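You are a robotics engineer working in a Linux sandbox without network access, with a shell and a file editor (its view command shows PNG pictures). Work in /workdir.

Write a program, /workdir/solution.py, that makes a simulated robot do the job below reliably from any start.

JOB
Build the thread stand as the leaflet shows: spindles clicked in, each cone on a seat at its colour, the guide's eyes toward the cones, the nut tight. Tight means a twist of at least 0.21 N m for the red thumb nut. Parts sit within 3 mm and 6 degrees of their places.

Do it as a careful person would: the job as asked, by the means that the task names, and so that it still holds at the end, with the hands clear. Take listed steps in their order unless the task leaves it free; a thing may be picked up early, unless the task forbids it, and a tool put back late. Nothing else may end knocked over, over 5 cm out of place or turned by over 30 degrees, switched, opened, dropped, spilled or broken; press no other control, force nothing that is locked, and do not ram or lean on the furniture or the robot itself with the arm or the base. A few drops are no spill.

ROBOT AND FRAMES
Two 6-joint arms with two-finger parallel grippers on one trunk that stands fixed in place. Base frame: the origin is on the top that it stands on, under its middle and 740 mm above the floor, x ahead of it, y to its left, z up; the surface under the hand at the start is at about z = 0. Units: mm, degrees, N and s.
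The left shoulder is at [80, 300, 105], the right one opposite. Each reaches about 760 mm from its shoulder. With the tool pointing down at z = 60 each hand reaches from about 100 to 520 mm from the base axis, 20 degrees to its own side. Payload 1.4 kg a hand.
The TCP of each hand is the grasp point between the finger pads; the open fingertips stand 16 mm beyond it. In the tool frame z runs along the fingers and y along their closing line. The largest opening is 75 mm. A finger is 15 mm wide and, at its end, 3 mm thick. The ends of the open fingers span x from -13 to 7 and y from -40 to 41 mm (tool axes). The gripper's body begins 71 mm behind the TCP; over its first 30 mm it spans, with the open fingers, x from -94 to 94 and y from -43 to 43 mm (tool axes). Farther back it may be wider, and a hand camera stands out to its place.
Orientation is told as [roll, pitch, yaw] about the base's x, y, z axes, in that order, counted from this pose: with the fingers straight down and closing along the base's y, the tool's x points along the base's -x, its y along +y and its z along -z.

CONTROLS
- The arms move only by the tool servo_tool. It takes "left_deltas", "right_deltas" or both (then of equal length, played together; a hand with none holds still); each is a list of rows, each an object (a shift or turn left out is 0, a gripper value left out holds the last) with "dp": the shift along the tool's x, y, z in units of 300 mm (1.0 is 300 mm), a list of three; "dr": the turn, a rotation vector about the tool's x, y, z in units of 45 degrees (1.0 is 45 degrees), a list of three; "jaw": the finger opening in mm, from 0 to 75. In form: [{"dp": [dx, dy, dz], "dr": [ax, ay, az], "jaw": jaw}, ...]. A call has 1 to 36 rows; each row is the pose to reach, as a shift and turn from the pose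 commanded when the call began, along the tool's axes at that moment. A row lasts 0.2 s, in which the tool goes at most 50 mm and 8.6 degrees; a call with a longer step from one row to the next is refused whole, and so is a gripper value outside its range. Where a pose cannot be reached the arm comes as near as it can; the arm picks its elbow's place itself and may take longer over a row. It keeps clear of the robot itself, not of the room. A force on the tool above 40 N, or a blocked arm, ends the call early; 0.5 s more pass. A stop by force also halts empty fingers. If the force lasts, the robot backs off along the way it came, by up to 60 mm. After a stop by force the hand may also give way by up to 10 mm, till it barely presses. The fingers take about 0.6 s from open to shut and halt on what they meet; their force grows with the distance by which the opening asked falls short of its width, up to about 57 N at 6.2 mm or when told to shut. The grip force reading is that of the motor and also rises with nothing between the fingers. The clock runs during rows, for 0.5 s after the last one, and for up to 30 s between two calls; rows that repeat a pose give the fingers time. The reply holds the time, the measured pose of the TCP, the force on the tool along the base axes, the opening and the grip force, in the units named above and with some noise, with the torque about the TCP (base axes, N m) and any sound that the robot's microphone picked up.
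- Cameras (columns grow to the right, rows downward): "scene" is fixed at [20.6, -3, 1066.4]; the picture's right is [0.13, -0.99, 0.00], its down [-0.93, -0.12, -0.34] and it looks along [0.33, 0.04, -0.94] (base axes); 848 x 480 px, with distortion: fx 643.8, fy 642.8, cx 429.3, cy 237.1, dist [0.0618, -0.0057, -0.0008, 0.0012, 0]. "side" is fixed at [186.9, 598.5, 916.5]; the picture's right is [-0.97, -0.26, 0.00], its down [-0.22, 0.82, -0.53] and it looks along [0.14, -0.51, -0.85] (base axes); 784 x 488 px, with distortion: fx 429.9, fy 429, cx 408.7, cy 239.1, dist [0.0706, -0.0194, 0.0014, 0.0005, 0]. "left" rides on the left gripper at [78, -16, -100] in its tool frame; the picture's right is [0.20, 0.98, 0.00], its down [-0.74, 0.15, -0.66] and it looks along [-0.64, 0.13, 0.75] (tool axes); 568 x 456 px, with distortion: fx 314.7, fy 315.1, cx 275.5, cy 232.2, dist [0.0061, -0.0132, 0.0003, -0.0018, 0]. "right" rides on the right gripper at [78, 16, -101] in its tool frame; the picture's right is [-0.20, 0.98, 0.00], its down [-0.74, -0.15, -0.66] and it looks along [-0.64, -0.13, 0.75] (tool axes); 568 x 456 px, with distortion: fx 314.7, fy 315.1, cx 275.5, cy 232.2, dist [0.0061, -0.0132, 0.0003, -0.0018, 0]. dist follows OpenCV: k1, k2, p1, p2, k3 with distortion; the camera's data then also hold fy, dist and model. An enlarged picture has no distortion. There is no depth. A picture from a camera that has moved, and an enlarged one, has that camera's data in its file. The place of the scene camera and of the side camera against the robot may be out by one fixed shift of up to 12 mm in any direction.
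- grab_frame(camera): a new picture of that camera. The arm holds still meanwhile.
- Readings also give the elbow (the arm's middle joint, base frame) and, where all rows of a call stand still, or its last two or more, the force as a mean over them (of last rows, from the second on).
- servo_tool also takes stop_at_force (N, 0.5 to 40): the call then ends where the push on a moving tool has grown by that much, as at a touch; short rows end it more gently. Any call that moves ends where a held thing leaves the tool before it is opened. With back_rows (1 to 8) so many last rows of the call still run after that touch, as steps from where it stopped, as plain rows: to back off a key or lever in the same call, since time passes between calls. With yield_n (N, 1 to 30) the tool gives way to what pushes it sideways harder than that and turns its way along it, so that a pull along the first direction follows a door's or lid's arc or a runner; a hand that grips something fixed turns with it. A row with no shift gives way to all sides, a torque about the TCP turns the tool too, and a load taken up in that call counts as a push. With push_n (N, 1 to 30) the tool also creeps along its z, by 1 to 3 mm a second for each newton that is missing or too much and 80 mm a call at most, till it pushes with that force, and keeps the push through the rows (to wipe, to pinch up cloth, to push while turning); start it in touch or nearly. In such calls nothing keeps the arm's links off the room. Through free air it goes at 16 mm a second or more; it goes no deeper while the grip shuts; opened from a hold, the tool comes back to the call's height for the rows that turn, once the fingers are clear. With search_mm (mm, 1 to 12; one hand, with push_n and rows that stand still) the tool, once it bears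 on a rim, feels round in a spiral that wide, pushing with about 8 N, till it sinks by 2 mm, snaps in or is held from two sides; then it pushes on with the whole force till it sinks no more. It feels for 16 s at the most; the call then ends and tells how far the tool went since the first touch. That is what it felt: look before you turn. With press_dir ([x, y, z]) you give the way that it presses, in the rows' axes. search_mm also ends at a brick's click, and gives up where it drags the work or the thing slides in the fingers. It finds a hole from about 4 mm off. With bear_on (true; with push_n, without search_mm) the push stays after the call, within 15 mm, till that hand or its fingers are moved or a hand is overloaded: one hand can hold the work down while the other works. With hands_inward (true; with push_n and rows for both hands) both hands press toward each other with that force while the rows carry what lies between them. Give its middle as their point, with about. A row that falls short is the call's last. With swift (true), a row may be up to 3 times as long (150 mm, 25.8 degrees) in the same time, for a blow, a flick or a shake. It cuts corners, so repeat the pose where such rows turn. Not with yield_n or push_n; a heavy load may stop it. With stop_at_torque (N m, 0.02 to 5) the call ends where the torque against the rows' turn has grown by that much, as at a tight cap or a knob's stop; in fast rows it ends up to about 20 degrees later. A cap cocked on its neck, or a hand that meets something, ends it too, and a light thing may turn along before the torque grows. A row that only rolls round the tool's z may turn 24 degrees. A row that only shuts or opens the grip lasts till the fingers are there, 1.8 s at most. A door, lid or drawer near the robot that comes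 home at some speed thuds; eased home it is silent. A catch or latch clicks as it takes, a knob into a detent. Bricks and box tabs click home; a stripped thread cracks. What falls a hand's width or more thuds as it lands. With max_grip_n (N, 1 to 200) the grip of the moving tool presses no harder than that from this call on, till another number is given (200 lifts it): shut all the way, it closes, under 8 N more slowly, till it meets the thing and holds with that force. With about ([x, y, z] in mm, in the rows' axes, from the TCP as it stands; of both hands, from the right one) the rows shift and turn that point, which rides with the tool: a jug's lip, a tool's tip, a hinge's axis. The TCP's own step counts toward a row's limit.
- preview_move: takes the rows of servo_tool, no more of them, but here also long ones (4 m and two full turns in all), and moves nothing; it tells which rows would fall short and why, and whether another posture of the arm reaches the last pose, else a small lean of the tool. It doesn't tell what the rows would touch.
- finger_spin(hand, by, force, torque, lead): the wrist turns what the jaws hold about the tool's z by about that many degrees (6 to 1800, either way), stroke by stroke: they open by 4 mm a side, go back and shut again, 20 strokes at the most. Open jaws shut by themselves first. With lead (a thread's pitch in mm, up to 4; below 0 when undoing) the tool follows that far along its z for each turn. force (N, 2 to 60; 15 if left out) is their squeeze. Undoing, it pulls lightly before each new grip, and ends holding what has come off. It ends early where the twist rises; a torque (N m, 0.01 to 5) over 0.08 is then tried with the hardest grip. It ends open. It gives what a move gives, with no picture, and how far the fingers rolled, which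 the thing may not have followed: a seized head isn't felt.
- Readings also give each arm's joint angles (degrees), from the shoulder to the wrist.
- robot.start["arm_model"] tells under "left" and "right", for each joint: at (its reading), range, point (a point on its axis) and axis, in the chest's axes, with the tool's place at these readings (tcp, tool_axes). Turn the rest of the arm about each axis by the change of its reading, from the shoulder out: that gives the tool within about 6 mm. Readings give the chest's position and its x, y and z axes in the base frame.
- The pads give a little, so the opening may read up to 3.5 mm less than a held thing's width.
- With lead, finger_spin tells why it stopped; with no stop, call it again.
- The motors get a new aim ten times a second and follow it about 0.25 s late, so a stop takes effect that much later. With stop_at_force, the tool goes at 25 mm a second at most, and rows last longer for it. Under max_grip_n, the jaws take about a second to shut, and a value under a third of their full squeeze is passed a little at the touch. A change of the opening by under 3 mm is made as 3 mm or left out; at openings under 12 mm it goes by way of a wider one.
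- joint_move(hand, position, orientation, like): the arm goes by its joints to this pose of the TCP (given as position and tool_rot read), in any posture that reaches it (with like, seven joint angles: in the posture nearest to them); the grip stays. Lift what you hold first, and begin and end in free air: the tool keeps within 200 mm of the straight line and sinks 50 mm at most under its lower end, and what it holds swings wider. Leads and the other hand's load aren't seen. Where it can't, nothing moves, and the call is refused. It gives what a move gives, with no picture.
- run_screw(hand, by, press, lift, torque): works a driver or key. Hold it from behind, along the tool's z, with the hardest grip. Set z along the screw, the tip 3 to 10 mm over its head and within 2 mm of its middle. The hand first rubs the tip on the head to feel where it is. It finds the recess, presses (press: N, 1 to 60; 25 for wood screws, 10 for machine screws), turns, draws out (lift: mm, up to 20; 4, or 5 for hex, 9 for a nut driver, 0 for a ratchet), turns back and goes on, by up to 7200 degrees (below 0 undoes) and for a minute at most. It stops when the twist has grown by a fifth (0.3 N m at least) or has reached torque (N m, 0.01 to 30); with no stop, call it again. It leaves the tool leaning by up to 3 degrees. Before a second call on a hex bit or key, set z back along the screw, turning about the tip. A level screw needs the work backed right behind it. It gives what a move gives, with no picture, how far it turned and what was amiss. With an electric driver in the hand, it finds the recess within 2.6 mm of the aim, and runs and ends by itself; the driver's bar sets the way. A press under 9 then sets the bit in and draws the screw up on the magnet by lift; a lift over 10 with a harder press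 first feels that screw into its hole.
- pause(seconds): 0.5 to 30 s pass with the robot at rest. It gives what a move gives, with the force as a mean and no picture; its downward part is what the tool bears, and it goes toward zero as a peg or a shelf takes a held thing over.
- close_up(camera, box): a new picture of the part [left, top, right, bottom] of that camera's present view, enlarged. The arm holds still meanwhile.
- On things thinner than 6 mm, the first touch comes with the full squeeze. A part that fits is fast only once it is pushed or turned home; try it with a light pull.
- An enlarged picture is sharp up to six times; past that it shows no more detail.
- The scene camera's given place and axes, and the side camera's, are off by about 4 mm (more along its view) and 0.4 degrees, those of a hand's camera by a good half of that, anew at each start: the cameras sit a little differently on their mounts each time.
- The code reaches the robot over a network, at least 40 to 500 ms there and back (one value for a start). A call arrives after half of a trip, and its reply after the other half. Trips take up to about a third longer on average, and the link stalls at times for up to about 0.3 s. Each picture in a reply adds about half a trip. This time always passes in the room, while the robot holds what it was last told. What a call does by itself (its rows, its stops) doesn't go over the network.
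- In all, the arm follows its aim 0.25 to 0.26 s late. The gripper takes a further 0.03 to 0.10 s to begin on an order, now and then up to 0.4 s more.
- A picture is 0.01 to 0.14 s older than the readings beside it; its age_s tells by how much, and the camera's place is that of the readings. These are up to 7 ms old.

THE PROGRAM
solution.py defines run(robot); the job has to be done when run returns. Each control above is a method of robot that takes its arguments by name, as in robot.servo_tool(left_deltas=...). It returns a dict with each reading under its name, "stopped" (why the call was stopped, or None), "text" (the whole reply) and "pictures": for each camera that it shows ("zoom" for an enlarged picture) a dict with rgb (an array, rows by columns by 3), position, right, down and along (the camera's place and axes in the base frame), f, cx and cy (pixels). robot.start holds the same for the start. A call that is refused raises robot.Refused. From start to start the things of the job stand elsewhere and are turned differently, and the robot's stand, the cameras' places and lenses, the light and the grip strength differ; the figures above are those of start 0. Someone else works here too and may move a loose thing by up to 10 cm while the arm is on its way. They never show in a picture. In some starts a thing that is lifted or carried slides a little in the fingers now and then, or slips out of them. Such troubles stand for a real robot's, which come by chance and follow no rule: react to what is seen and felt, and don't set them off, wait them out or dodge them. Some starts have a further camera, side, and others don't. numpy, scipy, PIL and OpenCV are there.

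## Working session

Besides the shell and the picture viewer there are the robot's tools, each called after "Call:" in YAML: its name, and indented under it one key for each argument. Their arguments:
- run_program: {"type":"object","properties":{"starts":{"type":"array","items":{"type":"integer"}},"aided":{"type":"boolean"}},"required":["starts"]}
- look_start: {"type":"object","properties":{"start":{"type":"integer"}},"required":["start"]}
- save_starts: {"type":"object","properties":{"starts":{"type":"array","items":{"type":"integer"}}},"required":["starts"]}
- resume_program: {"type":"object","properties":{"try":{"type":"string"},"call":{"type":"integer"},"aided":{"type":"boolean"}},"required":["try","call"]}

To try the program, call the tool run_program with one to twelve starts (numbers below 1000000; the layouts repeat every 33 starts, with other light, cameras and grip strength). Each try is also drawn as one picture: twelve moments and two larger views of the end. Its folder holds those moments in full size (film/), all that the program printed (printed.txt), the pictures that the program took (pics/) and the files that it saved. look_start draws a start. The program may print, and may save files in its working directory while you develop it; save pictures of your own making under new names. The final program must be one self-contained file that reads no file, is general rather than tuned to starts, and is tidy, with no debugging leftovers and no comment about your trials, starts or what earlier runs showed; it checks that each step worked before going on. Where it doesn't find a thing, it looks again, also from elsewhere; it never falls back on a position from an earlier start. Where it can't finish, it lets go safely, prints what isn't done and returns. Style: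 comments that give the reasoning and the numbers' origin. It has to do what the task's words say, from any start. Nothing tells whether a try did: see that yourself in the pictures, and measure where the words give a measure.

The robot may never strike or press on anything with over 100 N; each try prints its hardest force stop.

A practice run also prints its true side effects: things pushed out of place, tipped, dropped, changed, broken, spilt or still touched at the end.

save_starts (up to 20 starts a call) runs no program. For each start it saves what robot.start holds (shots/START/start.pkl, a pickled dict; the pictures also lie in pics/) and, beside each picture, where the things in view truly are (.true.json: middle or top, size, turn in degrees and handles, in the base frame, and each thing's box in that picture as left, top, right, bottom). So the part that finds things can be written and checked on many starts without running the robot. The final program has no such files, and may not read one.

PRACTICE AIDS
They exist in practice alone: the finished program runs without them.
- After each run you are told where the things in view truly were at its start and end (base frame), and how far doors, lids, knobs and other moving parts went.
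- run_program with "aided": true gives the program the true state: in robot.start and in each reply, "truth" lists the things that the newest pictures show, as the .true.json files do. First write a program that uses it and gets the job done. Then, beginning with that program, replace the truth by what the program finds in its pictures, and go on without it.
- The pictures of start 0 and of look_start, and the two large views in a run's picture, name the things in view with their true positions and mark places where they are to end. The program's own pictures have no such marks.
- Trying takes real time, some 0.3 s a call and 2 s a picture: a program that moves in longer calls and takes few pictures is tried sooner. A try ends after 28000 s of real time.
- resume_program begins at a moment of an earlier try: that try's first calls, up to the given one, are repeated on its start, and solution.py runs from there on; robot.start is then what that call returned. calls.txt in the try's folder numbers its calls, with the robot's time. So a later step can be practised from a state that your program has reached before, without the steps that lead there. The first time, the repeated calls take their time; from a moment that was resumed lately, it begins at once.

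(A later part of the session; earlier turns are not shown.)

```bash
cd /workdir; cat src/30_vision.py src/40_arm.py
```

```text
# ----------------------------------------------------------------------------------------------
# Vision: shapes are laid over the pictures and moved till their edges meet the pictures' edges.
# ----------------------------------------------------------------------------------------------
def camera_pose(picture):
    axes = np.stack([picture["right"], picture["down"], picture["along"]], 1)
    return pose(Rotation.from_matrix(axes).as_rotvec(), picture["position"])


class Lens:
    def __init__(self, picture):
        self.focal = np.array([picture["f"], picture.get("fy", picture["f"])])
        # cx and cy count from the picture's corner, array indices from the first pixel's middle.
        self.centre = np.array([picture["cx"], picture["cy"]]) - 0.5
        self.dist = picture.get("dist", np.zeros(5))
        self.size = np.array(picture["rgb"].shape[1::-1])

    def project(self, local):
        depth = np.maximum(local[..., 2], 1e-3)
        x, y = np.clip(local[..., 0] / depth, -3, 3), np.clip(local[..., 1] / depth, -3, 3)
        k1, k2, p1, p2 = self.dist[:4]
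        r2 = np.minimum(x * x + y * y, 2.5)
        gain = 1 + k1 * r2 + k2 * r2 * r2
        return np.stack([x * gain + 2 * p1 * x * y + p2 * (r2 + 2 * x * x),
                         y * gain + p1 * (r2 + 2 * y * y) + 2 * p2 * x * y], -1) * self.focal + self.centre

    def holds(self, pixels, border=3):
        return ((pixels > border) & (pixels < self.size - 1 - border)).all(-1)


class View:
    """A picture, its camera (a Thing without shape), and the things that may block the sight."""

    def __init__(self, picture, camera, blockers=()):
        self.lens, self.camera, self.blockers = Lens(picture), camera, list(blockers)
        self.image = cv2.GaussianBlur(picture["rgb"].astype(np.float32), (0, 0), 0.7)
        self.maps = {}

    def project(self, points):
        T = self.camera.T
        return self.lens.project((points - T[:3, 3]) @ T[:3, :3])

    def scale(self, point):
        """Pixels to the mm at this point."""
        T = self.camera.T
        return self.lens.focal[0] / max((point - T[:3, 3]) @ T[:3, 2], 30)

    def sample(self, pixels, image=None):
        pixels = pixels.astype(np.float32)
        return cv2.remap(self.image if image is None else image, pixels[..., 0], pixels[..., 1],
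                         cv2.INTER_LINEAR, borderMode=cv2.BORDER_REPLICATE)

    def sees(self, points, others=()):
        seen = self.lens.holds(self.project(points)) & (apply(inv(self.camera.T), points)[:, 2] > 0)
        seen[seen] = ~hidden(points[seen], self.camera.T[:3, 3], [*self.blockers, *others])
        return seen

    def outline(self, thing, others=(), whole=False):
        """The thing's visible edge samples: points, pixels, outward normals and inner colours."""
        rows = thing.shape.edges(apply(inv(thing.T), self.camera.T[:3, 3]))
        if not whole:
            rows = rows[self.sees(apply(thing.T, rows[:, :3]), [o for o in others if o is not thing])]
        points = apply(thing.T, rows[:, :3])
        pixels = self.project(points)
        along, outward = (self.project(apply(thing.T, rows[:, :3] + 0.2 * rows[:, k:k + 3])) - pixels
                          for k in (3, 6))
        normals = unit(along)[:, ::-1] * (-1, 1)
        breadth = (normals * outward).sum(1) / (0.2 * self.scale(thing.middle()))
        # A face that is seen edge-on does not show its colour.
        keep = whole | (np.abs(breadth) > 0.18) | ~rows[:, 9:].any(1)
        return points[keep], pixels[keep], (normals * np.sign(breadth + 1e-9)[:, None])[keep], rows[keep, 9:]

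    def find_edges(self, pixels, normals, colours, reach):
        """For each sample, how many pixels outward its edge lies; NaN where there is none."""
        steps = np.arange(-reach - 1, reach + 1.01, 0.5)
        rays = pixels[:, None] + normals[:, None] * steps[:, None]
        sideways = (normals[:, ::-1] * (-1, 1))[:, None]
        profile = sum(self.sample(rays + sideways * k) for k in (-1.5, 0, 1.5)) / 3
        fall = profile[:, :-2] - profile[:, 2:]
        strength = np.where(colours.any(1)[:, None], np.einsum("nsc,nc->ns", fall, colours),
                            np.linalg.norm(fall, axis=2) / 3 ** 0.5)
        before, here, after = strength[:, :-2], strength[:, 1:-1], strength[:, 2:]
        steps = steps[2:-2]
        # 2.5 grey levels to the pixel stand clear of the cameras' grain.
        merit = ((here >= after) & (here > before) & (here > 2.5)) * np.sqrt(np.abs(here))
        merit = merit * np.exp(-(steps / reach) ** 2)
        pick = np.arange(len(pixels)), merit.argmax(1)
        bend = np.minimum(before[pick] - 2 * here[pick] + after[pick], -1e-6)
        offset = steps[pick[1]] + 0.25 * (before[pick] - after[pick]) / bend
        return np.where(merit[pick] > 0, offset, np.nan)

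    def edge_maps(self, slack):
        """For eight directions: is there such an edge within slack pixels (0 to 1)?"""
        if slack not in self.maps:
            smooth = cv2.GaussianBlur(self.image, (0, 0), 1.0)
            gx, gy = (cv2.Sobel(smooth, cv2.CV_32F, i, 1 - i) / 8 for i in (1, 0))
            total = np.sqrt((gx * gx + gy * gy).mean(2)) + 1e-6
            disc = cv2.getStructuringElement(cv2.MORPH_ELLIPSE, (2 * slack + 1,) * 2)
            maps = []
            for a in np.arange(8) * np.pi / 8:
                across = np.sqrt(((gx * float(np.cos(a)) + gy * float(np.sin(a))) ** 2).mean(2))
                found = (across / total) ** 8 * across ** 2 / (across ** 2 + 2.5 ** 2)
                maps.append(cv2.GaussianBlur(cv2.dilate(found, disc), (0, 0), 0.5 + slack / 2))
            self.maps[slack] = np.array(maps, np.float16)
        return self.maps[slack]


def hidden(points, eye, things):
    """Which points lie behind one of the things, with 1.5 mm to spare round their outlines."""
    result = np.zeros(len(points), bool)
    rays = unit(eye - points)
    for thing in things:
        offset = thing.middle() - eye
        near = np.flatnonzero(~result & (offset @ offset - (rays @ offset) ** 2 < (thing.size() / 2 + 3) ** 2))
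        if len(near):
            # The rays start a little off the points, so that a thing does not hide what stands on it.
            back = inv(thing.T)
            result[near] = (thing.shape.hides(apply(back, points[near] + 6 * rays[near]), apply(back, eye), 1.5)
                            | (thing.shape.gap(apply(back, points[near] + 2 * rays[near])) < -0.5))
    return result


def sweep(views, thing, turns, reach, step, others=(), axes=np.eye(3)[:2]):
    """Moves a thing to the best of many poses: each of the turns (poses in the thing's frame),
    shifted by up to reach along the axes. Returns the share of its outline that found edges."""
    ticks = np.arange(-(reach // step), reach // step + 1) * step
    shifts = np.array(list(itertools.product(ticks, repeat=len(axes)))) @ np.asarray(axes)
    best = (-1.0, thing.T)
    for T in [thing.T @ change for change in turns]:
        total, count = np.zeros(len(shifts)), 0
        for view in views:
            points, _, normals, _ = view.outline(thing.at(T), [o for o in others if o is not thing])
            keep = slice(None, None, len(points) // 120 + 1)
            points, normals = points[keep], normals[keep]
            if len(points) < 10:
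                continue
            maps = view.edge_maps(int(np.ceil(0.5 * step * view.scale(points.mean(0)))))
            bins = np.round(np.arctan2(normals[:, 1], normals[:, 0]) / np.pi * 8).astype(int) % 8
            pixels = view.project(points + shifts[:, None])
            u, v = np.moveaxis(np.clip(pixels + 0.5, 0, view.lens.size - 1).astype(int), -1, 0)
            total += np.where(view.lens.holds(pixels), maps[bins, v, u], 0.25).sum(1, float)
            count += len(points)
        # Where the edges leave a choice, as along a bar, the smaller shift wins.
        scores = total / max(count, 1) - 0.02 * (shifts ** 2).sum(1) / reach ** 2
        if scores.max() > best[0]:
            best = (scores.max(), shift(shifts[scores.argmax()]) @ T)
    thing.T = best[1]
    return best[0]


def across_sight(view, point):
    """Two directions square to the line of sight."""
    ray = unit(point - view.camera.T[:3, 3])
    first = unit(np.cross(view.camera.T[:3, 1], ray))
    return np.array([first, np.cross(ray, first)])


def align(views, things, point, reach, others):
    """Finds each thing in each picture by itself, then shifts things and cameras to agree."""
    free = [t for t in (*things, *(view.camera for view in views)) if t.cov is not None]
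    H, g = block_diag(*(inv(t.cov[3:, 3:]) for t in free)), np.zeros(3 * len(free))
    for view, thing in itertools.product(views, things):
        trial, across = thing.at(thing.T), across_sight(view, point)
        rest = [t for t in (*things, *others) if t is not thing]
        if len(view.outline(thing, rest)[0]) > 25 and sweep([view], trial, KEYED, reach, 0.7, rest, across) > 0.4:
            J = np.hstack([across * ((t is thing) - (t is view.camera)) for t in free])
            H += J.T @ J / 0.5 ** 2
            g += J.T @ across @ (trial.T - thing.T)[:3, 3] / 0.5 ** 2
    for t, step in zip(free, np.linalg.solve(H, g).reshape(-1, 3)):
        t.T = shift(step) @ t.T


def fit(views, things, reach=2.5, others=(), priors=None):
    """Moves the things and cameras that have a covariance till the edges agree.

    reach is how far off (mm) they may be at first. priors gives the poses that the covariances
    refer to, where these differ from the present ones. Each thing gets its support (the share of
    its visible samples that lie on an edge) and seen (their number); all get a posterior."""
    free = [t for t in dict.fromkeys([*things, *(v.camera for v in views)]) if t.cov is not None]
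    slot = {t: slice(6 * i, 6 * i + 6) for i, t in enumerate(free)}
    prior = {t: (priors or {}).get(t, t.T) for t in free}
    size = 6 * len(free) + len(views)
    bloom = np.zeros(len(views))  # a camera's blur widens bright things by a part of a pixel
    for share in (1, 0.7, 0.45, 0.3, 0.15, 0):
        matches = []
        for k, view in enumerate(views):
            for thing in things:
                points, pixels, normals, colours = view.outline(thing, [*things, *others])
                if len(points):
                    scale = view.scale(points.mean(0))
                    span = max(share * reach * scale, 1.5 + 0.15 * scale)
                    offsets = view.find_edges(pixels, normals, colours, span)
                    matches.append((k, thing, apply(inv(thing.T), points), normals,
                                    (pixels * normals).sum(1) + offsets, colours.sum(1), span, scale))
        for _ in range(3):
            H, g = np.zeros((size, size)), np.zeros(size)
            H[6 * len(free):, 6 * len(free):] = np.eye(len(views)) / 0.3 ** 2
            g[6 * len(free):] = bloom / 0.3 ** 2
            for t in free:
                H[slot[t], slot[t]] = inv(t.cov)
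                g[slot[t]] = inv(t.cov) @ twist_between(prior[t], t.T)
            tally = {thing: np.zeros(2) for thing in things}
            for k, thing, local, normals, goal, polarity, span, scale in matches:
                view, points = views[k], apply(thing.T, local)
                miss = (view.project(points) * normals).sum(1) + bloom[k] * polarity - goal
                miss, found = np.nan_to_num(miss), np.isfinite(miss)
                tally[thing] += (found & (np.abs(miss) < 0.8 + 0.15 * scale)).sum(), len(miss)
                eye, axes = view.camera.T[:3, 3], view.camera.T[:3, :3]
                seen = (points - eye) @ axes
                pull = np.c_[normals, -(normals * seen[:, :2]).sum(1) / seen[:, 2]] @ axes.T
                pull *= view.lens.focal[0] / seen[:, 2:]
                J = np.zeros((len(points), size))
                J[:, 6 * len(free) + k] = polarity
                for t, sign in ((thing, 1), (view.camera, -1)):
                    if t in slot:
                        J[:, slot[t]] = sign * np.c_[np.cross(points - t.T[:3, 3], pull), pull]
                # Neighbouring samples err alike, so each counts for less than its 0.2 px scatter.
                weight = found / (1 + (miss / (0.3 * span)) ** 2) ** 2 / (0.6 + 0.15 * scale) ** 2
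                H += J.T @ (J * weight[:, None])
                g += J.T @ (miss * weight)
            step = -np.linalg.solve(H, g)
            for t in free:
                t.T = nudged(t.T, step[slot[t]])
            bloom += step[6 * len(free):]
    for thing in things:
        thing.seen = int(tally[thing][0])
        thing.support = tally[thing][0] / max(tally[thing][1], 1)
    for t in free:
        t.posterior = inv(H)[slot[t], slot[t]]


# ----------------------------------------------------------------------------------------------
# The arms. Joint angles are kept as six radians, signed alike for both arms. The link lengths
# and joint ranges are those of robot.start["arm_model"], turned back to the zero pose.
# ----------------------------------------------------------------------------------------------
TOOL_DOWN = np.diag([-1.0, 1.0, -1.0, 1.0])
LOW = np.array([-148, -88, 2, -88, -88, -118]) * DEG
HIGH = np.array([148, 118, 175, 88, 88, 118]) * DEG
UPPER_ARM, FOREARM, WRIST, REACH = 264.0, (245.0, 0.0, 60.0), 74.0, (44.0, 0.0, 166.3)
LINK_MASS = (1.5, 1.0, 0.5, 1.1)  # kg, rough: they only scale the sag that is calibrated
STIFFNESS = np.array([80, 80, 80, 25, 10, 10])  # N m a radian, from the force readings in a push
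FRICTION = np.array([0.24, 0.5, 0.48, 0.45, 0.42, 0.33]) * DEG  # how far a joint rests behind its aim

# What may differ from the readings, as (usual value, deviation), in mm and degrees: joint zeros,
# the foot's place and tilt, the camera's mount, sag per N m of gravity, and play in the joints.
ERRORS = np.array([(0, 1.5)] * 6 + [(0, 6)] * 3 + [(0, 0.8)] * 2 + [(0, 2.5)] * 3 + [(0, 0.3)] * 3
                  + [(0, 1e-3), (0.06, 0.05), (0.14, 0.07), (0.14, 0.1), (0.27, 0.1), (0, 1e-3)]
                  + [(-0.15, 0.03), (-0.02, 0.02), (0, 0.02), (-0.02, 0.02), (-0.06, 0.03), (-0.02, 0.02)])


def links(foot, q):
    """Frames of the six joints and of the TCP; q may hold many postures."""
    q = np.moveaxis(np.asarray(q), -1, 0)
    frames = [foot @ turn(2, q[0])]
    for offset, axis, angle in (((20, 0, 105), 1, q[1]), ((0, 0, UPPER_ARM), 1, q[2] - np.pi / 2),
                                (FOREARM, 1, q[3] - np.pi / 2), ((0, 0, -WRIST), 0, -q[4]),
                                ((0, 0, 0), 2, -q[5])):
        frames.append(frames[-1] @ shift(offset) @ turn(axis, angle))
    return frames + [frames[-1] @ TOOL_DOWN @ shift(REACH)]


def jacobian(frames, point):
    """Rows: turn and shift (mm) of a point on the hand for one radian of each joint."""
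    axes = np.stack([frames[j][..., :3, k] * sign for j, (k, sign) in
                     enumerate(((2, 1), (1, 1), (1, 1), (1, 1), (0, -1), (2, -1)))], -2)
    levers = np.stack([point - frame[..., :3, 3] for frame in frames[:6]], -2)
    return np.swapaxes(np.concatenate([axes, np.cross(axes, levers)], -1), -1, -2)


def gravity(frames):
    """The joints' torque (N m) from the arm's weight."""
    places = [frame[..., :3, 3] for frame in frames]
    centres = [(places[j] + places[j + 1]) / 2 for j in (1, 2, 3)] + [0.7 * places[5] + 0.3 * places[6]]
    return sum(-9.81e-3 * mass * jacobian(frames, centre)[..., 5, :] * (np.arange(6) <= last)
               for mass, centre, last in zip(LINK_MASS, centres, (1, 2, 3, 5)))


def solve_joints(foot, T):
    """Joint angles for TCP poses, NaN where the arm is too short. The last two axes meet in the
    plane of the first four links, so the solution is closed."""
    W = inv(foot) @ T @ shift(np.negative(REACH)) @ TOOL_DOWN
    heading = np.arctan2(W[..., 1, 3], W[..., 0, 3])
    W = turn(2, -heading) @ W
    pitch = np.arctan2(W[..., 0, 2], W[..., 2, 2])
    out = W[..., 0, 3] - 20 + WRIST * np.sin(pitch)
    up = W[..., 2, 3] - 105 + WRIST * np.cos(pitch)
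    forearm = np.linalg.norm(FOREARM)
    cosine = (out ** 2 + up ** 2 - UPPER_ARM ** 2 - forearm ** 2) / (2 * UPPER_ARM * forearm)
    bend = np.arccos(np.where(np.abs(cosine) <= 1, cosine, np.nan))
    shoulder = np.arctan2(out, up) - np.arctan2(forearm * np.sin(bend), UPPER_ARM + forearm * np.cos(bend))
    elbow = bend + np.arctan2(FOREARM[2], FOREARM[0])
    return np.stack([heading, shoulder, elbow, pitch + np.pi - shoulder - elbow,
                     np.arcsin(np.clip(W[..., 1, 2], -1, 1)), -np.arctan2(W[..., 1, 0], W[..., 1, 1])], -1)


def joint_room(q):
    """Degrees to the nearest joint limit; negative where there is no such posture."""
    return np.nan_to_num(np.minimum(q - LOW, HIGH - q).min(-1) / DEG, nan=-99)


def tool_turn(heading, tilt):
    """The tool pointing down, tipped by tilt toward a heading, with its closing line level."""
    return turn(2, heading) @ turn(1, np.negative(tilt)) @ TOOL_DOWN
```

```bash
cd /workdir; cat src/45_armclass.py src/50_cell.py
```

```text
def eased(distance):
    """Shares of a way that is so many full rows long, with a soft start and end."""
    n = int(np.ceil(1.5 * distance)) + 1
    t = np.arange(1, n + 1) / n
    return t * t * (3 - 2 * t)


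class Arm:
    """One arm: its readings (q), its command (aim), and the model that tells where it truly is."""

    def __init__(self, cell, name):
        self.cell, self.name = cell, name
        self.side = 1 if name == "right" else -1
        self.foot = shift(*cell.reply["arm_model"][name]["point"][0][:2], 0)
        self.errors = ERRORS[:, 0].copy()
        self.q = self.aim = solve_joints(self.foot, self.read_pose())
        self.mount = inv(self.read_pose()) @ camera_pose(cell.reply["pictures"][name])
        self.way = np.zeros(6)  # on which side of its play each joint lies, -1 to 1
        self.held = self.in_hand = self.hold = None  # the part, its pose in the tool's frame, the opening

    def reading(self, what):
        return np.array(self.cell.reply[f"{self.name}_{what}"])

    def read_pose(self):
        turned = Rotation.from_euler("xyz", self.reading("tool_rot"), degrees=True)
        return pose(turned.as_rotvec(), self.reading("position")) @ TOOL_DOWN

    def update(self):
        # The pose is the finer reading, but with the elbow near straight it leaves the joints in
        # doubt. So both count, each by its scatter: 0.05 degrees and 0.1 mm.
        q = solve_joints(self.foot, self.read_pose())
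        read = (self.reading("joint angles")[[0, 1, 3, 4, 5, 6]] - (0, 0, 0, 0, 90, 0)) * DEG
        read[[0, 4, 5]] *= self.side
        frames = links(self.foot, q)
        J = jacobian(frames, frames[-1][:3, 3]) * np.repeat([1, 0.05 * DEG / 0.1], 3)[:, None]
        q = q + np.linalg.solve(J.T @ J + np.eye(6), read - q)
        self.way = np.clip(self.way + (q - self.q) / (0.15 * DEG), -1, 1)
        self.q = q
        if self.held:
            self.held.T = self.tcp() @ self.in_hand

    # The model.
    def true_foot(self, errors):
        return self.foot @ pose((*errors[9:11] * DEG, 0), errors[6:9])

    def bias(self, q, way, errors):
        return (errors[:6] + errors[17:23] * gravity(links(self.foot, q)) + errors[23:] * way) * DEG

    def frames(self, q, way=0, errors=None):
        errors = self.errors if errors is None else errors
        return links(self.true_foot(errors), q + self.bias(q, way, errors))

    def lens_mount(self, errors=None):
        errors = self.errors if errors is None else errors
        return shift(errors[11:14]) @ self.mount @ pose(errors[14:17] * DEG)

    def tcp(self):
        return self.frames(self.q, self.way)[-1]

    def joints_for(self, T, way=0):
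        """The readings at which the TCP is truly at T."""
        q = solve_joints(self.true_foot(self.errors), T)
        return q - self.bias(q - self.errors[:6] * DEG, way, self.errors)

    def body(self, q=None, opening=None):
        """The hand and the links as things, at present or for many postures."""
        frames = self.frames(self.q, self.way) if q is None else self.frames(q)
        opening = self.reading("gripper_width") if opening is None else opening
        return [Thing("hand", hand_shape(2 * round(float(opening) / 2)), frames[-1]),
                Thing("camera", CAMERA_CASE, frames[-1] @ self.lens_mount()),
                Thing("bracket", BRACKET, frames[-1]),
                *(Thing("link", LINKS[j], frames[j]) for j in (3, 2, 1, 0))]

    def own_room(self, postures, opening=None):
        """For each posture, how far the hand, and what it holds, keep from the arm's own body."""
        hand, camera, _, _, _, upper_arm, column = self.body(postures, opening)
        pairs = [(part, link, shape) for part in (hand, camera) for link, shape in zip((column, upper_arm), KEEP_OUT)]
        if self.held:
            pairs += [(self.held.at(hand.T @ self.in_hand), link, link.shape) for link in (column, upper_arm)]
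        return np.min([clearance([part.at(inv(link.T) @ part.T)], [Thing("link", shape, KEYED[0])])
                       for part, link, shape in pairs], 0)

    def parked(self):
        """High up and turned to its own side, where it is out of the way and of the pictures."""
        heading = -self.side * 50 * DEG
        place = self.foot[:3, 3] + (290 * np.cos(heading), 290 * np.sin(heading), 330)
        return self.joints_for(shift(place) @ tool_turn(heading, 40 * DEG))

    # Motion.
    def send(self, aims, jaw=None, **options):
        """Commands these postures, one to a row. A call's rows count from its first pose, so
        20 rows of 8 degrees keep their turn under half a circle."""
        path = np.vstack([self.aim, aims])
        poses = links(self.foot, path)[-1]
        steps = np.linalg.norm(twist_between(poses[:-1], poses[1:]).reshape(-1, 2, 3), axis=2)
        parts = (steps / (8.3 * DEG, 48)).max(1).astype(int) + 1
        aims = [aim for a, b, n in zip(path, path[1:], parts) for aim in np.linspace(a, b, n + 1)[1:]]
        for first in range(0, len(aims), 20):
            batch = np.array(aims[first:first + 20])
            rows = [{"dp": (T[:3, 3] / 300).tolist(),
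                     "dr": (Rotation.from_matrix(T[:3, :3]).as_rotvec() / (45 * DEG)).tolist(),
                     **({} if jaw is None else {"jaw": float(jaw)})}
                    for T in inv(links(self.foot, self.aim)[-1]) @ links(self.foot, batch)[-1]]
            reply = self.cell.call("servo_tool", **{self.name + "_deltas": rows}, **options)
            self.aim = batch[-1]
            stopped = reply["stopped"] or "out of reach" * ("out of reach" in reply["text"])
            if stopped:
                self.take_up_command()
            # A part that has only swung round between the pads still keeps them apart.
            if self.held and jaw is None and self.reading("gripper_width") < self.hold - 4:
                part, self.held = self.held, None
                raise Lost(part, "has slipped out of the fingers")
            if stopped:
                raise Stopped(f"the {self.name} arm stopped: {stopped}")

    def take_up_command(self):
        """Rows count from the command, which a stop leaves unknown. joint_move sets it anew."""
        T = links(self.foot, self.q)[-1]
        self.aim = self.q
        turned = Rotation.from_matrix((T @ TOOL_DOWN)[:3, :3]).as_euler("xyz", degrees=True)
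        self.cell.call("joint_move", hand=self.name, position=T[:3, 3].tolist(),
                       orientation=turned.tolist())

    def lead(self, lead, step):
        """How far the command must lead for a step. A joint that goes on keeps its lag; one that
        turns back gets a little less than its usual friction, as falling short is easier to mend."""
        onward = np.maximum(lead * np.sign(step), 0.75 * FRICTION)
        return np.sign(step) * np.where(np.abs(step) > 0.7 * DEG, FRICTION, np.minimum(onward, 2.5 * FRICTION))

    def follow(self, postures, jaw=None, wait=0, **options):
        """Goes through the postures, after some rows' wait for the fingers. Each joint's command
        leads by what its friction takes."""
        lead, resting, aims = self.aim - self.q, self.q, [self.aim] * wait
        for q in postures:
            moving = np.abs(q - resting) > 0.05 * DEG
            lead = np.where(moving, self.lead(lead, q - resting), lead)
            resting = np.where(moving, q, resting)
            aims.append(np.clip(resting + lead, LOW, HIGH))
        self.send(aims + aims[-1:], jaw, **options)

    def line_to(self, T, pace=25.0):
        """Postures along the straight line to T, up to pace mm apart."""
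        start = self.tcp()
        twist = twist_between(start, T)
        rows = max(np.linalg.norm(twist[3:]) / pace, np.linalg.norm(twist[:3]) / (6 * DEG))
        poses = np.array([nudged(start, twist * share) for share in eased(rows)])
        plain = self.joints_for(poses)
        if joint_room(plain).min() < 0.5:
            raise Trouble(f"the {self.name} arm cannot reach along that line")
        steps = np.diff(np.vstack([self.joints_for(start), plain]), axis=0)
        ways = itertools.accumulate(steps, lambda way, step: np.clip(way + step / (0.08 * DEG), -1, 1),
                                    initial=self.way)
        return self.joints_for(poses, np.array(list(ways))[1:])

    def glide(self, T, pace=25.0, jaw=None):
        self.follow(self.line_to(T, pace), jaw)

    def settle(self, T, within=0.5, point=(0, 0, 0)):
        """Brings a point on the hand (tool frame) to within so many mm of its place at T, seen
        from above. The big joints stick and slip by some mm, so the wrist does the last part."""
        for _ in range(5):
            here = apply(self.tcp(), point)
            miss = apply(T, point) - here
            if np.linalg.norm(miss) > 3:
                self.glide(T)
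            elif np.linalg.norm(miss[:2]) > within:
                step = np.zeros(6)
                step[3:5] = np.linalg.solve(jacobian(self.frames(self.q), here)[3:5, 3:5], miss[:2])
                self.follow([self.q + step])
            else:
                break

    def bear(self, T, point, force, torque=(0, 0, 0)):
        """The command at which the hand, held at T, presses on a point with this force (N) and
        torque (N m). Simply aiming deeper would push sideways as well."""
        q = self.joints_for(T)
        J = jacobian(self.frames(q), point)
        return q + (np.dot(torque, J[:3]) + np.dot(force, J[3:]) / 1000) / STIFFNESS

    def ramp(self, aims, step=1.0):
        """Moves the command through these postures, by some degrees a row, and rests."""
        rows = [self.aim]
        for aim in aims:
            rows += list(np.linspace(rows[-1], aim, int(np.abs(aim - rows[-1]).max() / (step * DEG)) + 2)[1:])
        self.send(rows[1:] + rows[-1:] * 2)

    def jaws(self, opening, rows=4, **options):
        self.send([self.aim] * rows, opening, **options)


# ----------------------------------------------------------------------------------------------
# The cell: both arms, the cameras and all that is known to stand on the table.
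# ----------------------------------------------------------------------------------------------
FAR = 45.0  # clearances beyond this all count the same


def clearance(movers, obstacles):
    """The least gap between the movers, which have many poses each, and the obstacles."""
    points = np.concatenate([apply(m.T, m.shape.skin) for m in movers], -2).astype(np.float32)
    gaps = np.full(len(points), FAR)
    low, high = points.min(1), points.max(1)
    for thing in obstacles:
        corners = apply(thing.T, thing.shape.corners)
        lo, hi = corners.min(0) - FAR, corners.max(0) + FAR
        rows = np.flatnonzero(((high > lo) & (low < hi)).all(1))
        row, column = np.nonzero(((points[rows] > lo) & (points[rows] < hi)).all(2))
        if len(row):
            np.minimum.at(gaps, rows[row], thing.shape.gap(apply(inv(thing.T), points[rows[row], column])))
    return gaps


def canopy(height, with_leaflet=False):
    """Room to keep out of where it is not known what stands there: the table up to some height,
    and the strip beyond the arms' reach in which a leaflet may lean."""
    solids = [box((130, 900), (-900, 900), (0, height))]
    if with_leaflet:
        solids.append(Solid([(x, y, z) for y in (-900, 900) for x, z in ((510, 0), (670, 280), (900, 280), (900, 0))]))
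    return Thing("canopy", Shape(solids), np.eye(4))


class Cell:
    def __init__(self, robot):
        self.robot, self.reply = robot, robot.start
        self.random = np.random.default_rng(0)
        self.arms = [Arm(self, "left"), Arm(self, "right")]
        self.fixed = {name: picture for name, picture in robot.start["pictures"].items()
                      if name not in ("left", "right")}
        self.places = {name: camera_pose(picture) for name, picture in self.fixed.items()}
        self.lenses = {name: Lens(picture) for name, picture in robot.start["pictures"].items()}
        self.things, self.tables = [], {}
        # The table, sunk a little as fingertips have to work right on it, and the scene camera's pole.
        self.fixtures = [Thing("table", Shape([box((-500, 1500), (-1500, 1500), (-100, -10))]), np.eye(4)),
                         Thing("pole", Shape([drum((65, 0), (65, 70)), drum((40, 0), (40, 1000))]), np.eye(4))]
        self.unknown = [canopy(205, True)]
        self.whim = 0.0  # chance in the plans' costs, so that a new attempt differs from one that failed

    def call(self, name, **arguments):
        try:
            reply = getattr(self.robot, name)(**arguments)
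        except self.robot.Refused as refusal:
            raise Trouble(f"{name} was refused: {refusal}")
        if "left_position" in reply:
            self.reply = reply
            for arm in self.arms:
                arm.update()
        return reply

    def other(self, arm):
        return self.arms[arm is self.arms[0]]

    # Pictures.
    def view(self, eye, about=None, width=None):
        """A picture by an arm or a fixed camera; enlarged if a point and a width (mm) are given."""
        name = eye.name if isinstance(eye, Arm) else eye
        T = eye.tcp() @ eye.lens_mount() if isinstance(eye, Arm) else self.places[name]
        lens = self.lenses[name]
        if about is None:
            picture = self.call("grab_frame", camera=name)["pictures"][name]
        else:
            local = apply(inv(T), about)
            # Six times is the most that an enlarged picture resolves.
            half = np.clip(width / 2 * lens.focal[0] / max(local[2], 30), lens.size[1] / 12, lens.size[1] / 2)
            half = half * lens.size / lens.size[1]
            middle = np.clip(lens.project(local), half, lens.size - half)
            frame = [int(round(v)) for v in (*(middle - half), *(middle + half))]
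            picture = self.call("close_up", camera=name, box=frame)["pictures"]["zoom"]
        return View(picture, Thing(name, None, T), self.blockers(eye))

    def blockers(self, eye):
        return [part for arm in self.arms for part in arm.body()
                if not (arm is eye and part.name in ("camera", "bracket"))] + self.fixtures[1:] * (eye != "scene")

    # Keeping clear.
    def standing(self, *without):
        held = [arm.held for arm in self.arms]
        return [thing for thing in self.things if thing not in held and thing not in without]

    def room(self, arm, postures, opening=None, around=None):
        """For each posture, the arm's clearance. Unless the obstacles are given, all count, and
        so does what the arm carries."""
        hand, camera, bracket, wrist, forearm = arm.body(postures, opening)[:5]
        movers = [hand, camera, bracket]
        if around is None:
            other = self.other(arm)
            around = self.standing() + self.unknown + other.body() + [other.held] * bool(other.held)
            movers += [arm.held.at(hand.T @ arm.in_hand)] if arm.held else []
        around = around + self.fixtures
        # The links are only roughly known, so they keep 10 mm more.
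        return np.min([arm.own_room(postures, opening), clearance(movers, around),
                       clearance([wrist, forearm], around) - 10, clearance([camera], self.fixtures) - 10], 0)

    def raised(self, arm, q, rise):
        """The posture with the hand so much higher; it tips outward where the wrist runs out."""
        T = arm.frames(q)[-1]
        inward = unit((arm.foot[:3, 3] - T[:3, 3]) * (1, 1, 0))
        for pull in (0, 30, 60, 100, 150):
            high = arm.joints_for(shift(UP * rise + inward * pull) @ T)
            if np.isfinite(high).all():
                return np.clip(high, LOW + 3 * DEG, HIGH - 3 * DEG)
        return q

    def rows_through(self, arm, corners):
        """Postures along straight lines in joint space, paced to 40 mm and 7 degrees a row."""
        fine = np.vstack([np.linspace(a, b, 30) for a, b in zip(corners, corners[1:])])
        poses = links(arm.foot, fine)[-1]
        steps = twist_between(poses[:-1], poses[1:])
        rows = np.maximum.reduce([np.linalg.norm(steps[:, 3:], axis=1) / 40,
                                  np.linalg.norm(steps[:, :3], axis=1) / (7 * DEG),
                                  np.abs(np.diff(fine, axis=0)).max(1) / (9 * DEG)])
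        done = np.r_[0, np.cumsum(rows + 1e-9)]
        # Three rows to speed up and three to slow down.
        speeds = np.minimum(1, np.minimum(*(np.arange(1, int(done[-1]) + 5)[::k] for k in (1, -1))) / 4)
        marks = np.cumsum(speeds) / speeds.sum() * done[-1]
        return np.stack([np.interp(marks, done, joint) for joint in fine.T], 1)

    def detours(self, arm, goal):
        """Lists of postures on the way to a goal: none, then both ends raised more and more, then
        with a posture in between that is drawn by lot."""
        heights = [arm.frames(q)[-1][2, 3] for q in (arm.q, goal)]
        yield []
        for height in (140, 200, 260, 320, 400):
            yield [self.raised(arm, q, max(height - z, 25)) for q, z in zip((arm.q, goal), heights)]
        vias = self.random.normal((arm.q + goal) / 2, 0.6, (400, 6))
        vias = vias[(joint_room(vias) > 5) & (links(arm.foot, vias)[-1][:, 2, 3] > 200)]
        for k, via in enumerate(itertools.islice(self.free(arm, vias), 30)):
            rise = (0, 60, 120)[k % 3]
            yield [self.raised(arm, arm.q, rise), via, self.raised(arm, goal, rise)] if rise else [via]

    def route(self, arm, goal, opening=None, tries=36):
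        """Rows to a posture that keep 25 mm from all things, less only near the two ends."""
        if joint_room(goal) < 0:
            return None
        best = (-np.inf, None)
        for tried, detour in enumerate(itertools.islice(self.detours(arm, goal), tries)):
            rows = self.rows_through(arm, [arm.q, *detour, goal])
            path = np.vstack([arm.q, rows])
            checked = np.vstack([path[0], np.stack([(path[1:] + path[:-1]) / 2, path[1:]], 1).reshape(-1, 6)])
            gaps = self.room(arm, checked, opening)
            places = links(arm.foot, checked)[-1][:, :3, 3]
            ends = [gaps[k] - 3 + 0.2 * np.linalg.norm(places - places[k], axis=1) for k in (0, -1)]
            spare = (gaps - np.minimum(np.minimum(*ends), 25)).min()
            if spare > best[0]:
                best = (spare, rows)
            if best[0] >= (0 if tried < 5 else -5):
                break
        return best[1] if best[0] > -8 else None

    def travel(self, arm, goal, opening=None):
        rows = self.route(arm, goal, opening)
        if rows is None:
            raise Trouble(f"no free way for the {arm.name} arm")
        arm.follow(rows, opening)

    def park(self, arm):
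        if np.abs(arm.parked() - arm.q).max() > 3 * DEG:
            self.travel(arm, arm.parked())

    # Looking.
    def outlooks(self, arm, target, distance, elevation, bearing=(-180, 180), count=20000):
        """Postures in which the hand's camera has the target in the half of its picture that
        the fingers leave free. The ranges tell where the camera may be, seen from the target."""
        far = self.random.uniform(*distance, count)
        up, around, roll, pitch, pan = (self.random.uniform(*span, count) * DEG for span in
                                        (elevation, bearing, (-180, 180), (-27, -12), (-20, 20)))
        T = shift(target) @ turn(2, around) @ turn(1, -up - np.pi / 2)
        T[:, :3, 3] -= T[:, :3, 2] * far[:, None]
        postures = arm.joints_for(T @ turn(2, roll) @ turn(1, pan) @ turn(0, pitch) @ inv(arm.lens_mount()))
        # Near its own foot the arm would refuse to go on.
        frames = links(arm.foot, np.nan_to_num(postures))
        outside = np.min([np.linalg.norm((T[:, :2, 3] - arm.foot[:2, 3]), axis=1)
                          for T in (frames[-1], frames[-1] @ arm.mount)], 0) > 150
        return postures[(joint_room(postures) > 6) & outside & (np.abs(postures[:, 0]) < 100 * DEG)]

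    def sight(self, arm, q, points, things, farthest=np.inf):
        """Which of the points the arm's camera would see from this posture."""
        hand, _, _, *arm_links = arm.body(q)
        T, lens = hand.T @ arm.lens_mount(), self.lenses[arm.name]
        local = apply(inv(T), points)
        seen = lens.holds(lens.project(local), 10) & (local[:, 2] > 0) & (np.linalg.norm(local, axis=1) < farthest)
        seen[seen] = ~hidden(points[seen], T[:3, 3], [hand, *arm_links, *self.other(arm).body(), *things])
        return seen

    def go_and_look(self, arm, postures, points, things, costs=0.0, needed=0.85):
        """Goes to the nearest of the postures that is free and shows the points."""
        costs = costs + np.linalg.norm((postures - arm.q) * (1, 1, 1, 0.7, 0.7, 0.5), axis=1)
        ranked = []
        for q in itertools.islice(self.free(arm, postures[np.argsort(costs)]), 120):
            share = self.sight(arm, q, points, things).mean()
            if share > 0.3:
                ranked.append((-min(share, needed), len(ranked), q))
            if sum(entry[0] == -needed for entry in ranked) == 3:
                break
        for _, _, q in sorted(ranked)[:6]:
            rows = self.route(arm, q, tries=6)
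            if rows is not None:
                arm.follow(rows)
                return True
        return False

    def free(self, arm, postures):
        """Those of the postures, in their order, that keep 20 mm from everything."""
        for first in range(0, len(postures), 40):
            batch = postures[first:first + 40]
            # A camera has no need to dip among the cones.
            above = clearance(arm.body(batch)[:2], [canopy(105)])
            yield from batch[np.minimum(self.room(arm, batch) - 10, above) > 20]
```

```bash
cd /workdir; cat src/55_finding.py src/60_calibrate.py
```

```text
# ----------------------------------------------------------------------------------------------
# Finding. Colour tells roughly where a thing may be, and its edges then confirm and place it.
# ----------------------------------------------------------------------------------------------
# A tint is a colour's logarithm: green, red over green and blue over green, each less the table's
# in the same camera. That takes out the light's and the camera's cast.
TINTS = {"table": (0, 0, 0), "shade": (-0.6, 0.02, 0), "white": (0.52, 0.23, 0.07), "grey": (-0.08, 0.18, 0.14),
         "black": (-0.8, 0.19, 0.08), "wood": (-0.12, 0.42, -0.2), "red": (-0.7, 1.25, 0),
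         "teal": (0.1, -0.25, 0.04), "pink": (-0.2, 0.59, 0.15), "purple": (-0.84, 0.53, 0.73),
         "yellow": (-0.07, 0.33, -0.8)}
THREADS = ("teal", "pink", "purple", "yellow", "black")
LAYERS = (2, 10, 18, 28, 50, 80, 140, 220)
GRID = 4.0


def logs(rgb):
    r, g, b = np.moveaxis(np.log(np.maximum(rgb, 0) + 4), -1, 0)
    return np.stack([g, r - g, b - g], -1)


def table_colours(views):
    """For each camera, the middle colour of the work area, most of which is bare table."""
    points = np.array([(x, y, 0.0) for x in range(150, 520, 12) for y in range(-500, 500, 12)])
    samples = collections.defaultdict(list)
    for view in views:
        samples[view.camera.name].append(logs(view.sample(view.project(points)[None])[0])[view.sees(points)])
    return {name: np.median(np.vstack(rows), 0) for name, rows in samples.items()}


def tint_gaps(colours, names=TINTS):
    """How unlike each of the named tints the colours are. Brightness counts less, as shading moves it."""
    return np.linalg.norm((colours[..., None, :] - [TINTS[name] for name in names]) * (0.3, 1, 1), axis=-1)


def tint_picture(view, table):
    """The number of the nearest tint for each pixel."""
    colours = logs(view.image) - table
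    bare = np.abs(colours[..., 1:]).max(-1) < 0.05
    if bare.mean() > 0.05:
        colours[..., 0] -= np.median(colours[bare, 0])
    return tint_gaps(colours).argmin(-1).astype(np.uint8)


def yaws(step, span=360):
    return turn(2, np.arange(0, span, step) * DEG)


def look_over(cell, low, high, times):
    """Takes pictures from above till each point of an area that a hand can reach is in so many."""
    points = np.array([(x, y, 10.0) for x in np.arange(low[0], high[0], 25) for y in np.arange(low[1], high[1], 25)])
    reaches = np.array([np.linalg.norm(points - arm.foot[:3, 3], axis=1) for arm in cell.arms])
    lacking = times * ((reaches.min(0) > 80) & (reaches.min(0) < 640) & (np.linalg.norm(points, axis=1) > 110))
    views = []
    for arm, reach in zip(cell.arms, reaches):
        mine = (reach <= reaches.min(0)) | bool(cell.other(arm).held)
        if not (lacking * mine).any():
            continue
        postures = np.vstack([cell.outlooks(arm, target, (300, 560), (50, 88), count=1000)
                              for target in cell.random.choice(points[lacking * mine > 0], 40)])
        postures = np.array(list(itertools.islice(cell.free(arm, cell.random.permutation(postures)), 300)))
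        covers = np.array([cell.sight(arm, q, points, cell.standing(), 680) for q in postures])
        while len(postures):
            gains = covers @ (np.maximum(lacking, 0) * mine)
            k = np.argmax(gains / (2 + np.abs(postures - arm.q).max(1)))
            if gains[k] < 4 + 0.008 * len(points):
                break
            rows = cell.route(arm, postures[k], tries=6)
            if rows is not None:
                arm.follow(rows)
                views.append(cell.view(arm))
                views[-1].blockers += [each.held.at(each.held.T) for each in cell.arms if each.held]
                lacking = lacking - covers[k]
            covers[k] = False
        cell.park(arm)
    cell.tables = table_colours(views) | cell.tables
    return views


class Survey:
    """For points in layers over an area, the share of the pictures that show each tint there.
    Inside a thing, all of them show its tint."""

    def __init__(self, views, tables, low, high):
        self.views = views
        self.points = np.stack(np.meshgrid(LAYERS, *(np.arange(a, b, GRID) for a, b in zip(low, high)),
                                           indexing="ij"), -1)[..., [1, 2, 0]]
        counts = np.zeros((len(TINTS), *self.points.shape[:3]), np.float32)
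        coarse = self.points[:, ::3, ::3]
        for view in views:
            seen = view.sees(coarse.reshape(-1, 3)).reshape(coarse.shape[:3]).repeat(3, 1).repeat(3, 2)
            cells = np.nonzero(seen[:, 1:counts.shape[2], 1:counts.shape[3]])
            u, v = np.clip(view.project(self.points[cells]) + 0.5, 0, view.lens.size - 1).astype(int).T
            counts[(tint_picture(view, tables[view.camera.name])[v, u], *cells)] += 1
        self.shares = dict(zip(TINTS, counts / (counts.sum(0) + 0.3)))

    def places(self, shape, tints, poses, known):
        """Scores and poses, best first, at which the shape is filled with its tint and its foot is
        not ringed by it. The poses tell how it may lie; they are shifted all over the area."""
        share = sum(self.shares[tint] for tint in tints.split())
        for thing in known:
            near = np.linalg.norm(self.points - thing.middle(), axis=-1) < thing.size() / 2 + 6
            near[near] = thing.shape.gap(apply(inv(thing.T), self.points[near])) < 4
            share[near] = 0
        half = int(np.linalg.norm(shape.corners, axis=1).max() / GRID) + 6
        plane = np.moveaxis(np.mgrid[-half:half + 1, -half:half + 1, :1] * GRID, 0, -1)[:, :, 0]
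        scores = np.zeros((len(poses), *share.shape[1:]), np.float32)
        for score, T in zip(scores, poses):
            gaps = np.array([shape.gap(apply(inv(T), plane + UP * z)) for z in LAYERS])
            inside = gaps <= 0
            around = (gaps > 8) & (gaps < 20) & (inside.any((1, 2)).cumsum() == 1)[:, None, None]
            for layer, kernel in zip(share, inside / inside.sum() - around / around.sum()):
                if kernel.any():
                    score += cv2.filter2D(layer, -1, kernel.astype(np.float32), borderType=cv2.BORDER_CONSTANT)
        best, which = scores.max(0), scores.argmax(0)
        peaks = np.argwhere((best == cv2.dilate(best, np.ones((half // 2 + 1,) * 2, np.uint8))) & (best > 0.15))
        return sorted(((best[i, j], shift(*self.points[0, i, j, :2], 0) @ poses[which[i, j]]) for i, j in peaks),
                      key=lambda place: -place[0])

    def confirm(self, thing, known, reaches):
        """Fits a thing that lies about right to the edges. Returns the share of them that it found."""
        views = [view for view in self.views if len(view.outline(thing, known)[0]) > 20]
        for reach in reaches:
            angles = np.arange(-3, 4) * 0.5 * reach / thing.size() if thing.size() > 90 else [0]
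            turns = inv(thing.T) @ [nudged(thing.T, np.r_[UP * angle, 0, 0, 0]) for angle in angles]
            sweep(views, thing, turns, reach, reach / 5, known)
        thing.cov = lying(thing)
        for _ in range(2):
            fit(views, [thing], 4, known)
        return sweep(views, thing.at(thing.T), KEYED, 1, 2, known)

    def find(self, name, shape, tint, poses, known, variants=KEYED):
        """The best match for a thing, or None. Variants are turns that its colour cannot tell apart."""
        best, merit = None, 0
        for colour, T in self.places(shape, tint, poses, known)[:5]:
            for variant in variants if colour + 1.5 > merit else ():
                thing = Thing(name, shape, T @ variant)
                # The leaflet's white merges with the wall's, so its colour places it poorly.
                edges = self.confirm(thing, known, (60, 20) if shape is LEAFLET else (8 + thing.size() / 30,))
                note("candidate", [thing], float(colour), float(edges))
                if edges > 0.42 and thing.seen > 20 and colour + 2 * edges > merit:
                    best = thing
                    merit = best.merit = colour + 2 * edges
        return best


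def lying(thing):
    """How a thing may differ from where it was found. Only the bar may lie off the table top."""
    cov = spread(np.eye(4), (0.01, 0.01, 3), (6, 6, 0.2))
    if thing.shape is BAR:
        cov += spread(thing.T, (1, 4, 4), (0, 0, 0)) + spread(np.eye(4), (0, 0, 0), (0, 0, 7))
    return cov


TABLE, WORK_AREA = ((40, -720), (800, 720)), ((110, -680), (640, 680))
END_FOR_END = turn(2, [0, np.pi])


def bar_rolls(*degrees):
    return [shift(5.8 * UP) @ flip @ turn(0, roll * DEG) @ shift(-5.8 * UP) for roll in degrees for flip in END_FOR_END]


def find_rack(survey, known):
    """The rack with the five spindles and the mast, which stand in it 42 mm apart. They tell it
    from the bar's wooden rest. Bright steel mirrors the table, so only its edges show."""
    known, best, merit = list(known), [], 0.3
    for _ in range(2):
        rack = survey.find("rack", RACK, "wood", yaws(4, 180), known)
        if not rack:
            break
        known.append(rack)
        for T in rack.T @ END_FOR_END:
            load = [Thing("mast", MAST, T @ shift(105, 0, 7)),
                    *(Thing("spindle", SPINDLE, T @ shift(x, 0, 9)) for x in range(-105, 64, 42))]
            # The mast shows by what rises above the spindles.
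            low = Thing("spindles", Shape([box((90, 120), (-15, 15), (0, 110))]), T)
            score = np.average([sweep(survey.views, part.at(part.T), KEYED, 3, 1.5, known + [low] * (part is load[0]))
                                for part in load], weights=(3, 1, 1, 1, 1, 1))
            note("rack end", float(score))
            if score > merit:
                best, merit = [rack, *load], score
    return best


def first_look(cell):
    """The base, to calibrate on, and the rack, whose mast is the one tall part. They are sought in
    one picture at a time, as the cameras' places do not agree yet."""
    fixed = [cell.view(name) for name in cell.fixed]
    cell.tables = table_colours(fixed)
    base, load = None, []
    for views in (lambda: fixed, lambda: look_over(cell, *WORK_AREA, 2)):
        for view in views():
            survey = Survey([view], cell.tables, *TABLE)
            if not base or base.support < 0.7 or base.seen < 150:
                base = survey.find("base", BASE, "white", yaws(4, 180), [], END_FOR_END)
            load = load or find_rack(survey, [])
            if load and base and base.support >= 0.7 and base.seen >= 150:
                return base, load[0]
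    raise Trouble("the base and the rack are not to be seen")


def find_all(cell, views):
    """All that the pictures show, the base first. Large things come first, as they hide others."""
    survey, known = Survey(views, cell.tables, *TABLE), cell.things[:1]

    def seek(name, shape, tint, poses, variants=KEYED):
        known.extend(filter(None, [survey.find(name, shape, tint, poses, known, variants)]))

    seek("leaflet", LEAFLET, "white", turn(2, np.arange(-130, -49, 4) * DEG))
    known += find_rack(survey, known)
    seek("bar", BAR, "black", shift(7 * UP) @ yaws(3, 180), bar_rolls(0, -90))
    seek("rest", REST, "wood", yaws(4, 180))
    for tint in THREADS:
        seek(f"{tint} cone", CONE, tint, KEYED)
    for _ in HOLES:
        seek("seat", SEAT, "grey", KEYED)
    seek("nut", NUT, "red", KEYED)
    # What stands on the table sets the cameras right, and these then give the bar's height.
    loose = [thing for thing in known[1:] if thing.cov is not None]
    for view in views:
        view.camera.cov = spread(view.camera.T, [0.3] * 3, [2.5] * 3)
    for thing in loose:
        thing.cov = lying(thing)
    fit(views, [known[0].at(known[0].T), *loose], 4, [thing for thing in known[1:] if thing not in loose])
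    return known


def read_marks(cell, views):
    """The thread colour that belongs at each hole, from the marks on the base's front edge."""
    base, gaps = cell.things[0], []
    for x, _ in HOLES:
        points = apply(base.T, [(x + along, -55.5, PLATE_TOP) for along in (-8, 0, 8)])
        colours = [logs(view.sample(view.project(points)[None])[0]) - cell.tables[view.camera.name]
                   for view in views if view.sees(points, cell.things[1:]).all()]
        if not colours:
            return None
        gaps.append(tint_gaps(np.median(np.vstack(colours), 0), THREADS))
    note("marks", np.array(gaps).round(2).tolist())
    return [THREADS[k] for k in linear_sum_assignment(gaps)[1]]


# ----------------------------------------------------------------------------------------------
# Calibration. Each arm looks at the stand's base from several postures. The base's edges tell
# where the camera truly was, and the arm's model is fitted to that.
# ----------------------------------------------------------------------------------------------
def rise_from_start(cell):
    """Straight up, tipping outward as the wrist needs it, and then to the parking places."""
    for arm in cell.arms:
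        arm.take_up_command()
        arm.glide(shift(arm.tcp()[:3, 3] + 160 * UP) @ tool_turn(arm.q[0], 35 * DEG), 35)
        cell.park(arm)


def sight_base(cell, arm, base, doubt):
    """One picture's measure of the base, which may appear up to doubt mm off its place."""
    view = cell.view(arm)
    seen = base.at(base.T)
    if doubt > 4:
        sweep([view], seen, turn(2, np.arange(-6, 6.1, 1.5) * DEG * doubt / 50), doubt, doubt / 10)
    for reach in (max(doubt / 6, 4), 3):
        seen.cov = spread(seen.T, (4, 4, 3), (10, 10, 15))
        fit([view], [seen], reach, cell.things[1:])
    note("base sighting", arm.name, [view], [seen], twist_between(base.T, seen.T))
    if seen.support < 0.6 or seen.seen < 120:
        return None
    # The model itself is good to about 0.08 degrees and 0.35 mm.
    cov = seen.posterior + spread(seen.T, [0.08] * 3, [0.35] * 3)
    return arm.q, arm.way, inv(view.camera.T) @ seen.T, np.linalg.cholesky(inv(cov)).T


def fit_model(sightings, base, guess):
    """Fits the errors of the arms, and the base's place on the table. Returns the misfits."""
    arms = [arm for arm in sightings if sightings[arm]]
    data = {arm: [np.array(column) for column in zip(*sightings[arm])] for arm in arms}

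    def unpack(x):
        T = nudged(guess, np.array([0, 0, DEG * x[2], 10 * x[0], 10 * x[1], 0]))
        return T, ERRORS[:, 0] + ERRORS[:, 1] * x[3:].reshape(len(arms), -1)

    def misfit(x):
        T, errors = unpack(x)
        parts = []
        for arm, e in zip(arms, errors):
            q, way, seen, weight = data[arm]
            twists = twist_between(T, arm.frames(q, way, e)[-1] @ arm.lens_mount(e) @ seen)
            parts.append(np.einsum("nij,nj->ni", weight, twists).ravel())
        return np.concatenate([*parts, x])

    start = np.concatenate([np.zeros(3), *((arm.errors - ERRORS[:, 0]) / ERRORS[:, 1] for arm in arms)])
    result = least_squares(misfit, start, loss="soft_l1", f_scale=3, max_nfev=25)
    base.T, errors = unpack(result.x)
    for arm, e in zip(arms, errors):
        arm.errors = e
    return np.linalg.norm(result.fun[:-len(start)].reshape(-1, 6), axis=1)


def calibrate(cell, base, sightings, guess, count, distance, elevation):
    """Takes count more sightings with each arm, from postures unlike those so far."""
    marks = BASE.creases[::8, :3]
    for arm in cell.arms:
        postures = cell.outlooks(arm, base.middle(), distance, elevation, count=40000)[:800]
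        visited, wanted = [entry[0] for entry in sightings[arm]], len(sightings[arm]) + count
        for _ in range(2 * count):
            novelty = np.min([np.linalg.norm(postures - q, axis=1) for q in visited or [arm.q]], 0)
            if len(sightings[arm]) == wanted or not cell.go_and_look(
                    arm, postures, apply(base.T, marks), cell.things[1:], -3 * novelty * bool(visited), 0.7):
                break
            visited.append(arm.q)
            sighting = sight_base(cell, arm, base, (50, 40, 30, 20, 12)[min(len(sightings[arm]), 4)])
            if sighting:
                sightings[arm].append(sighting)
                note("model", arm.name, arm.q / DEG, fit_model(sightings, base, guess)[-1])
        if len(sightings[arm]) < wanted - 2:
            raise Trouble(f"the {arm.name} camera does not show the base clearly")
        cell.park(arm)
```

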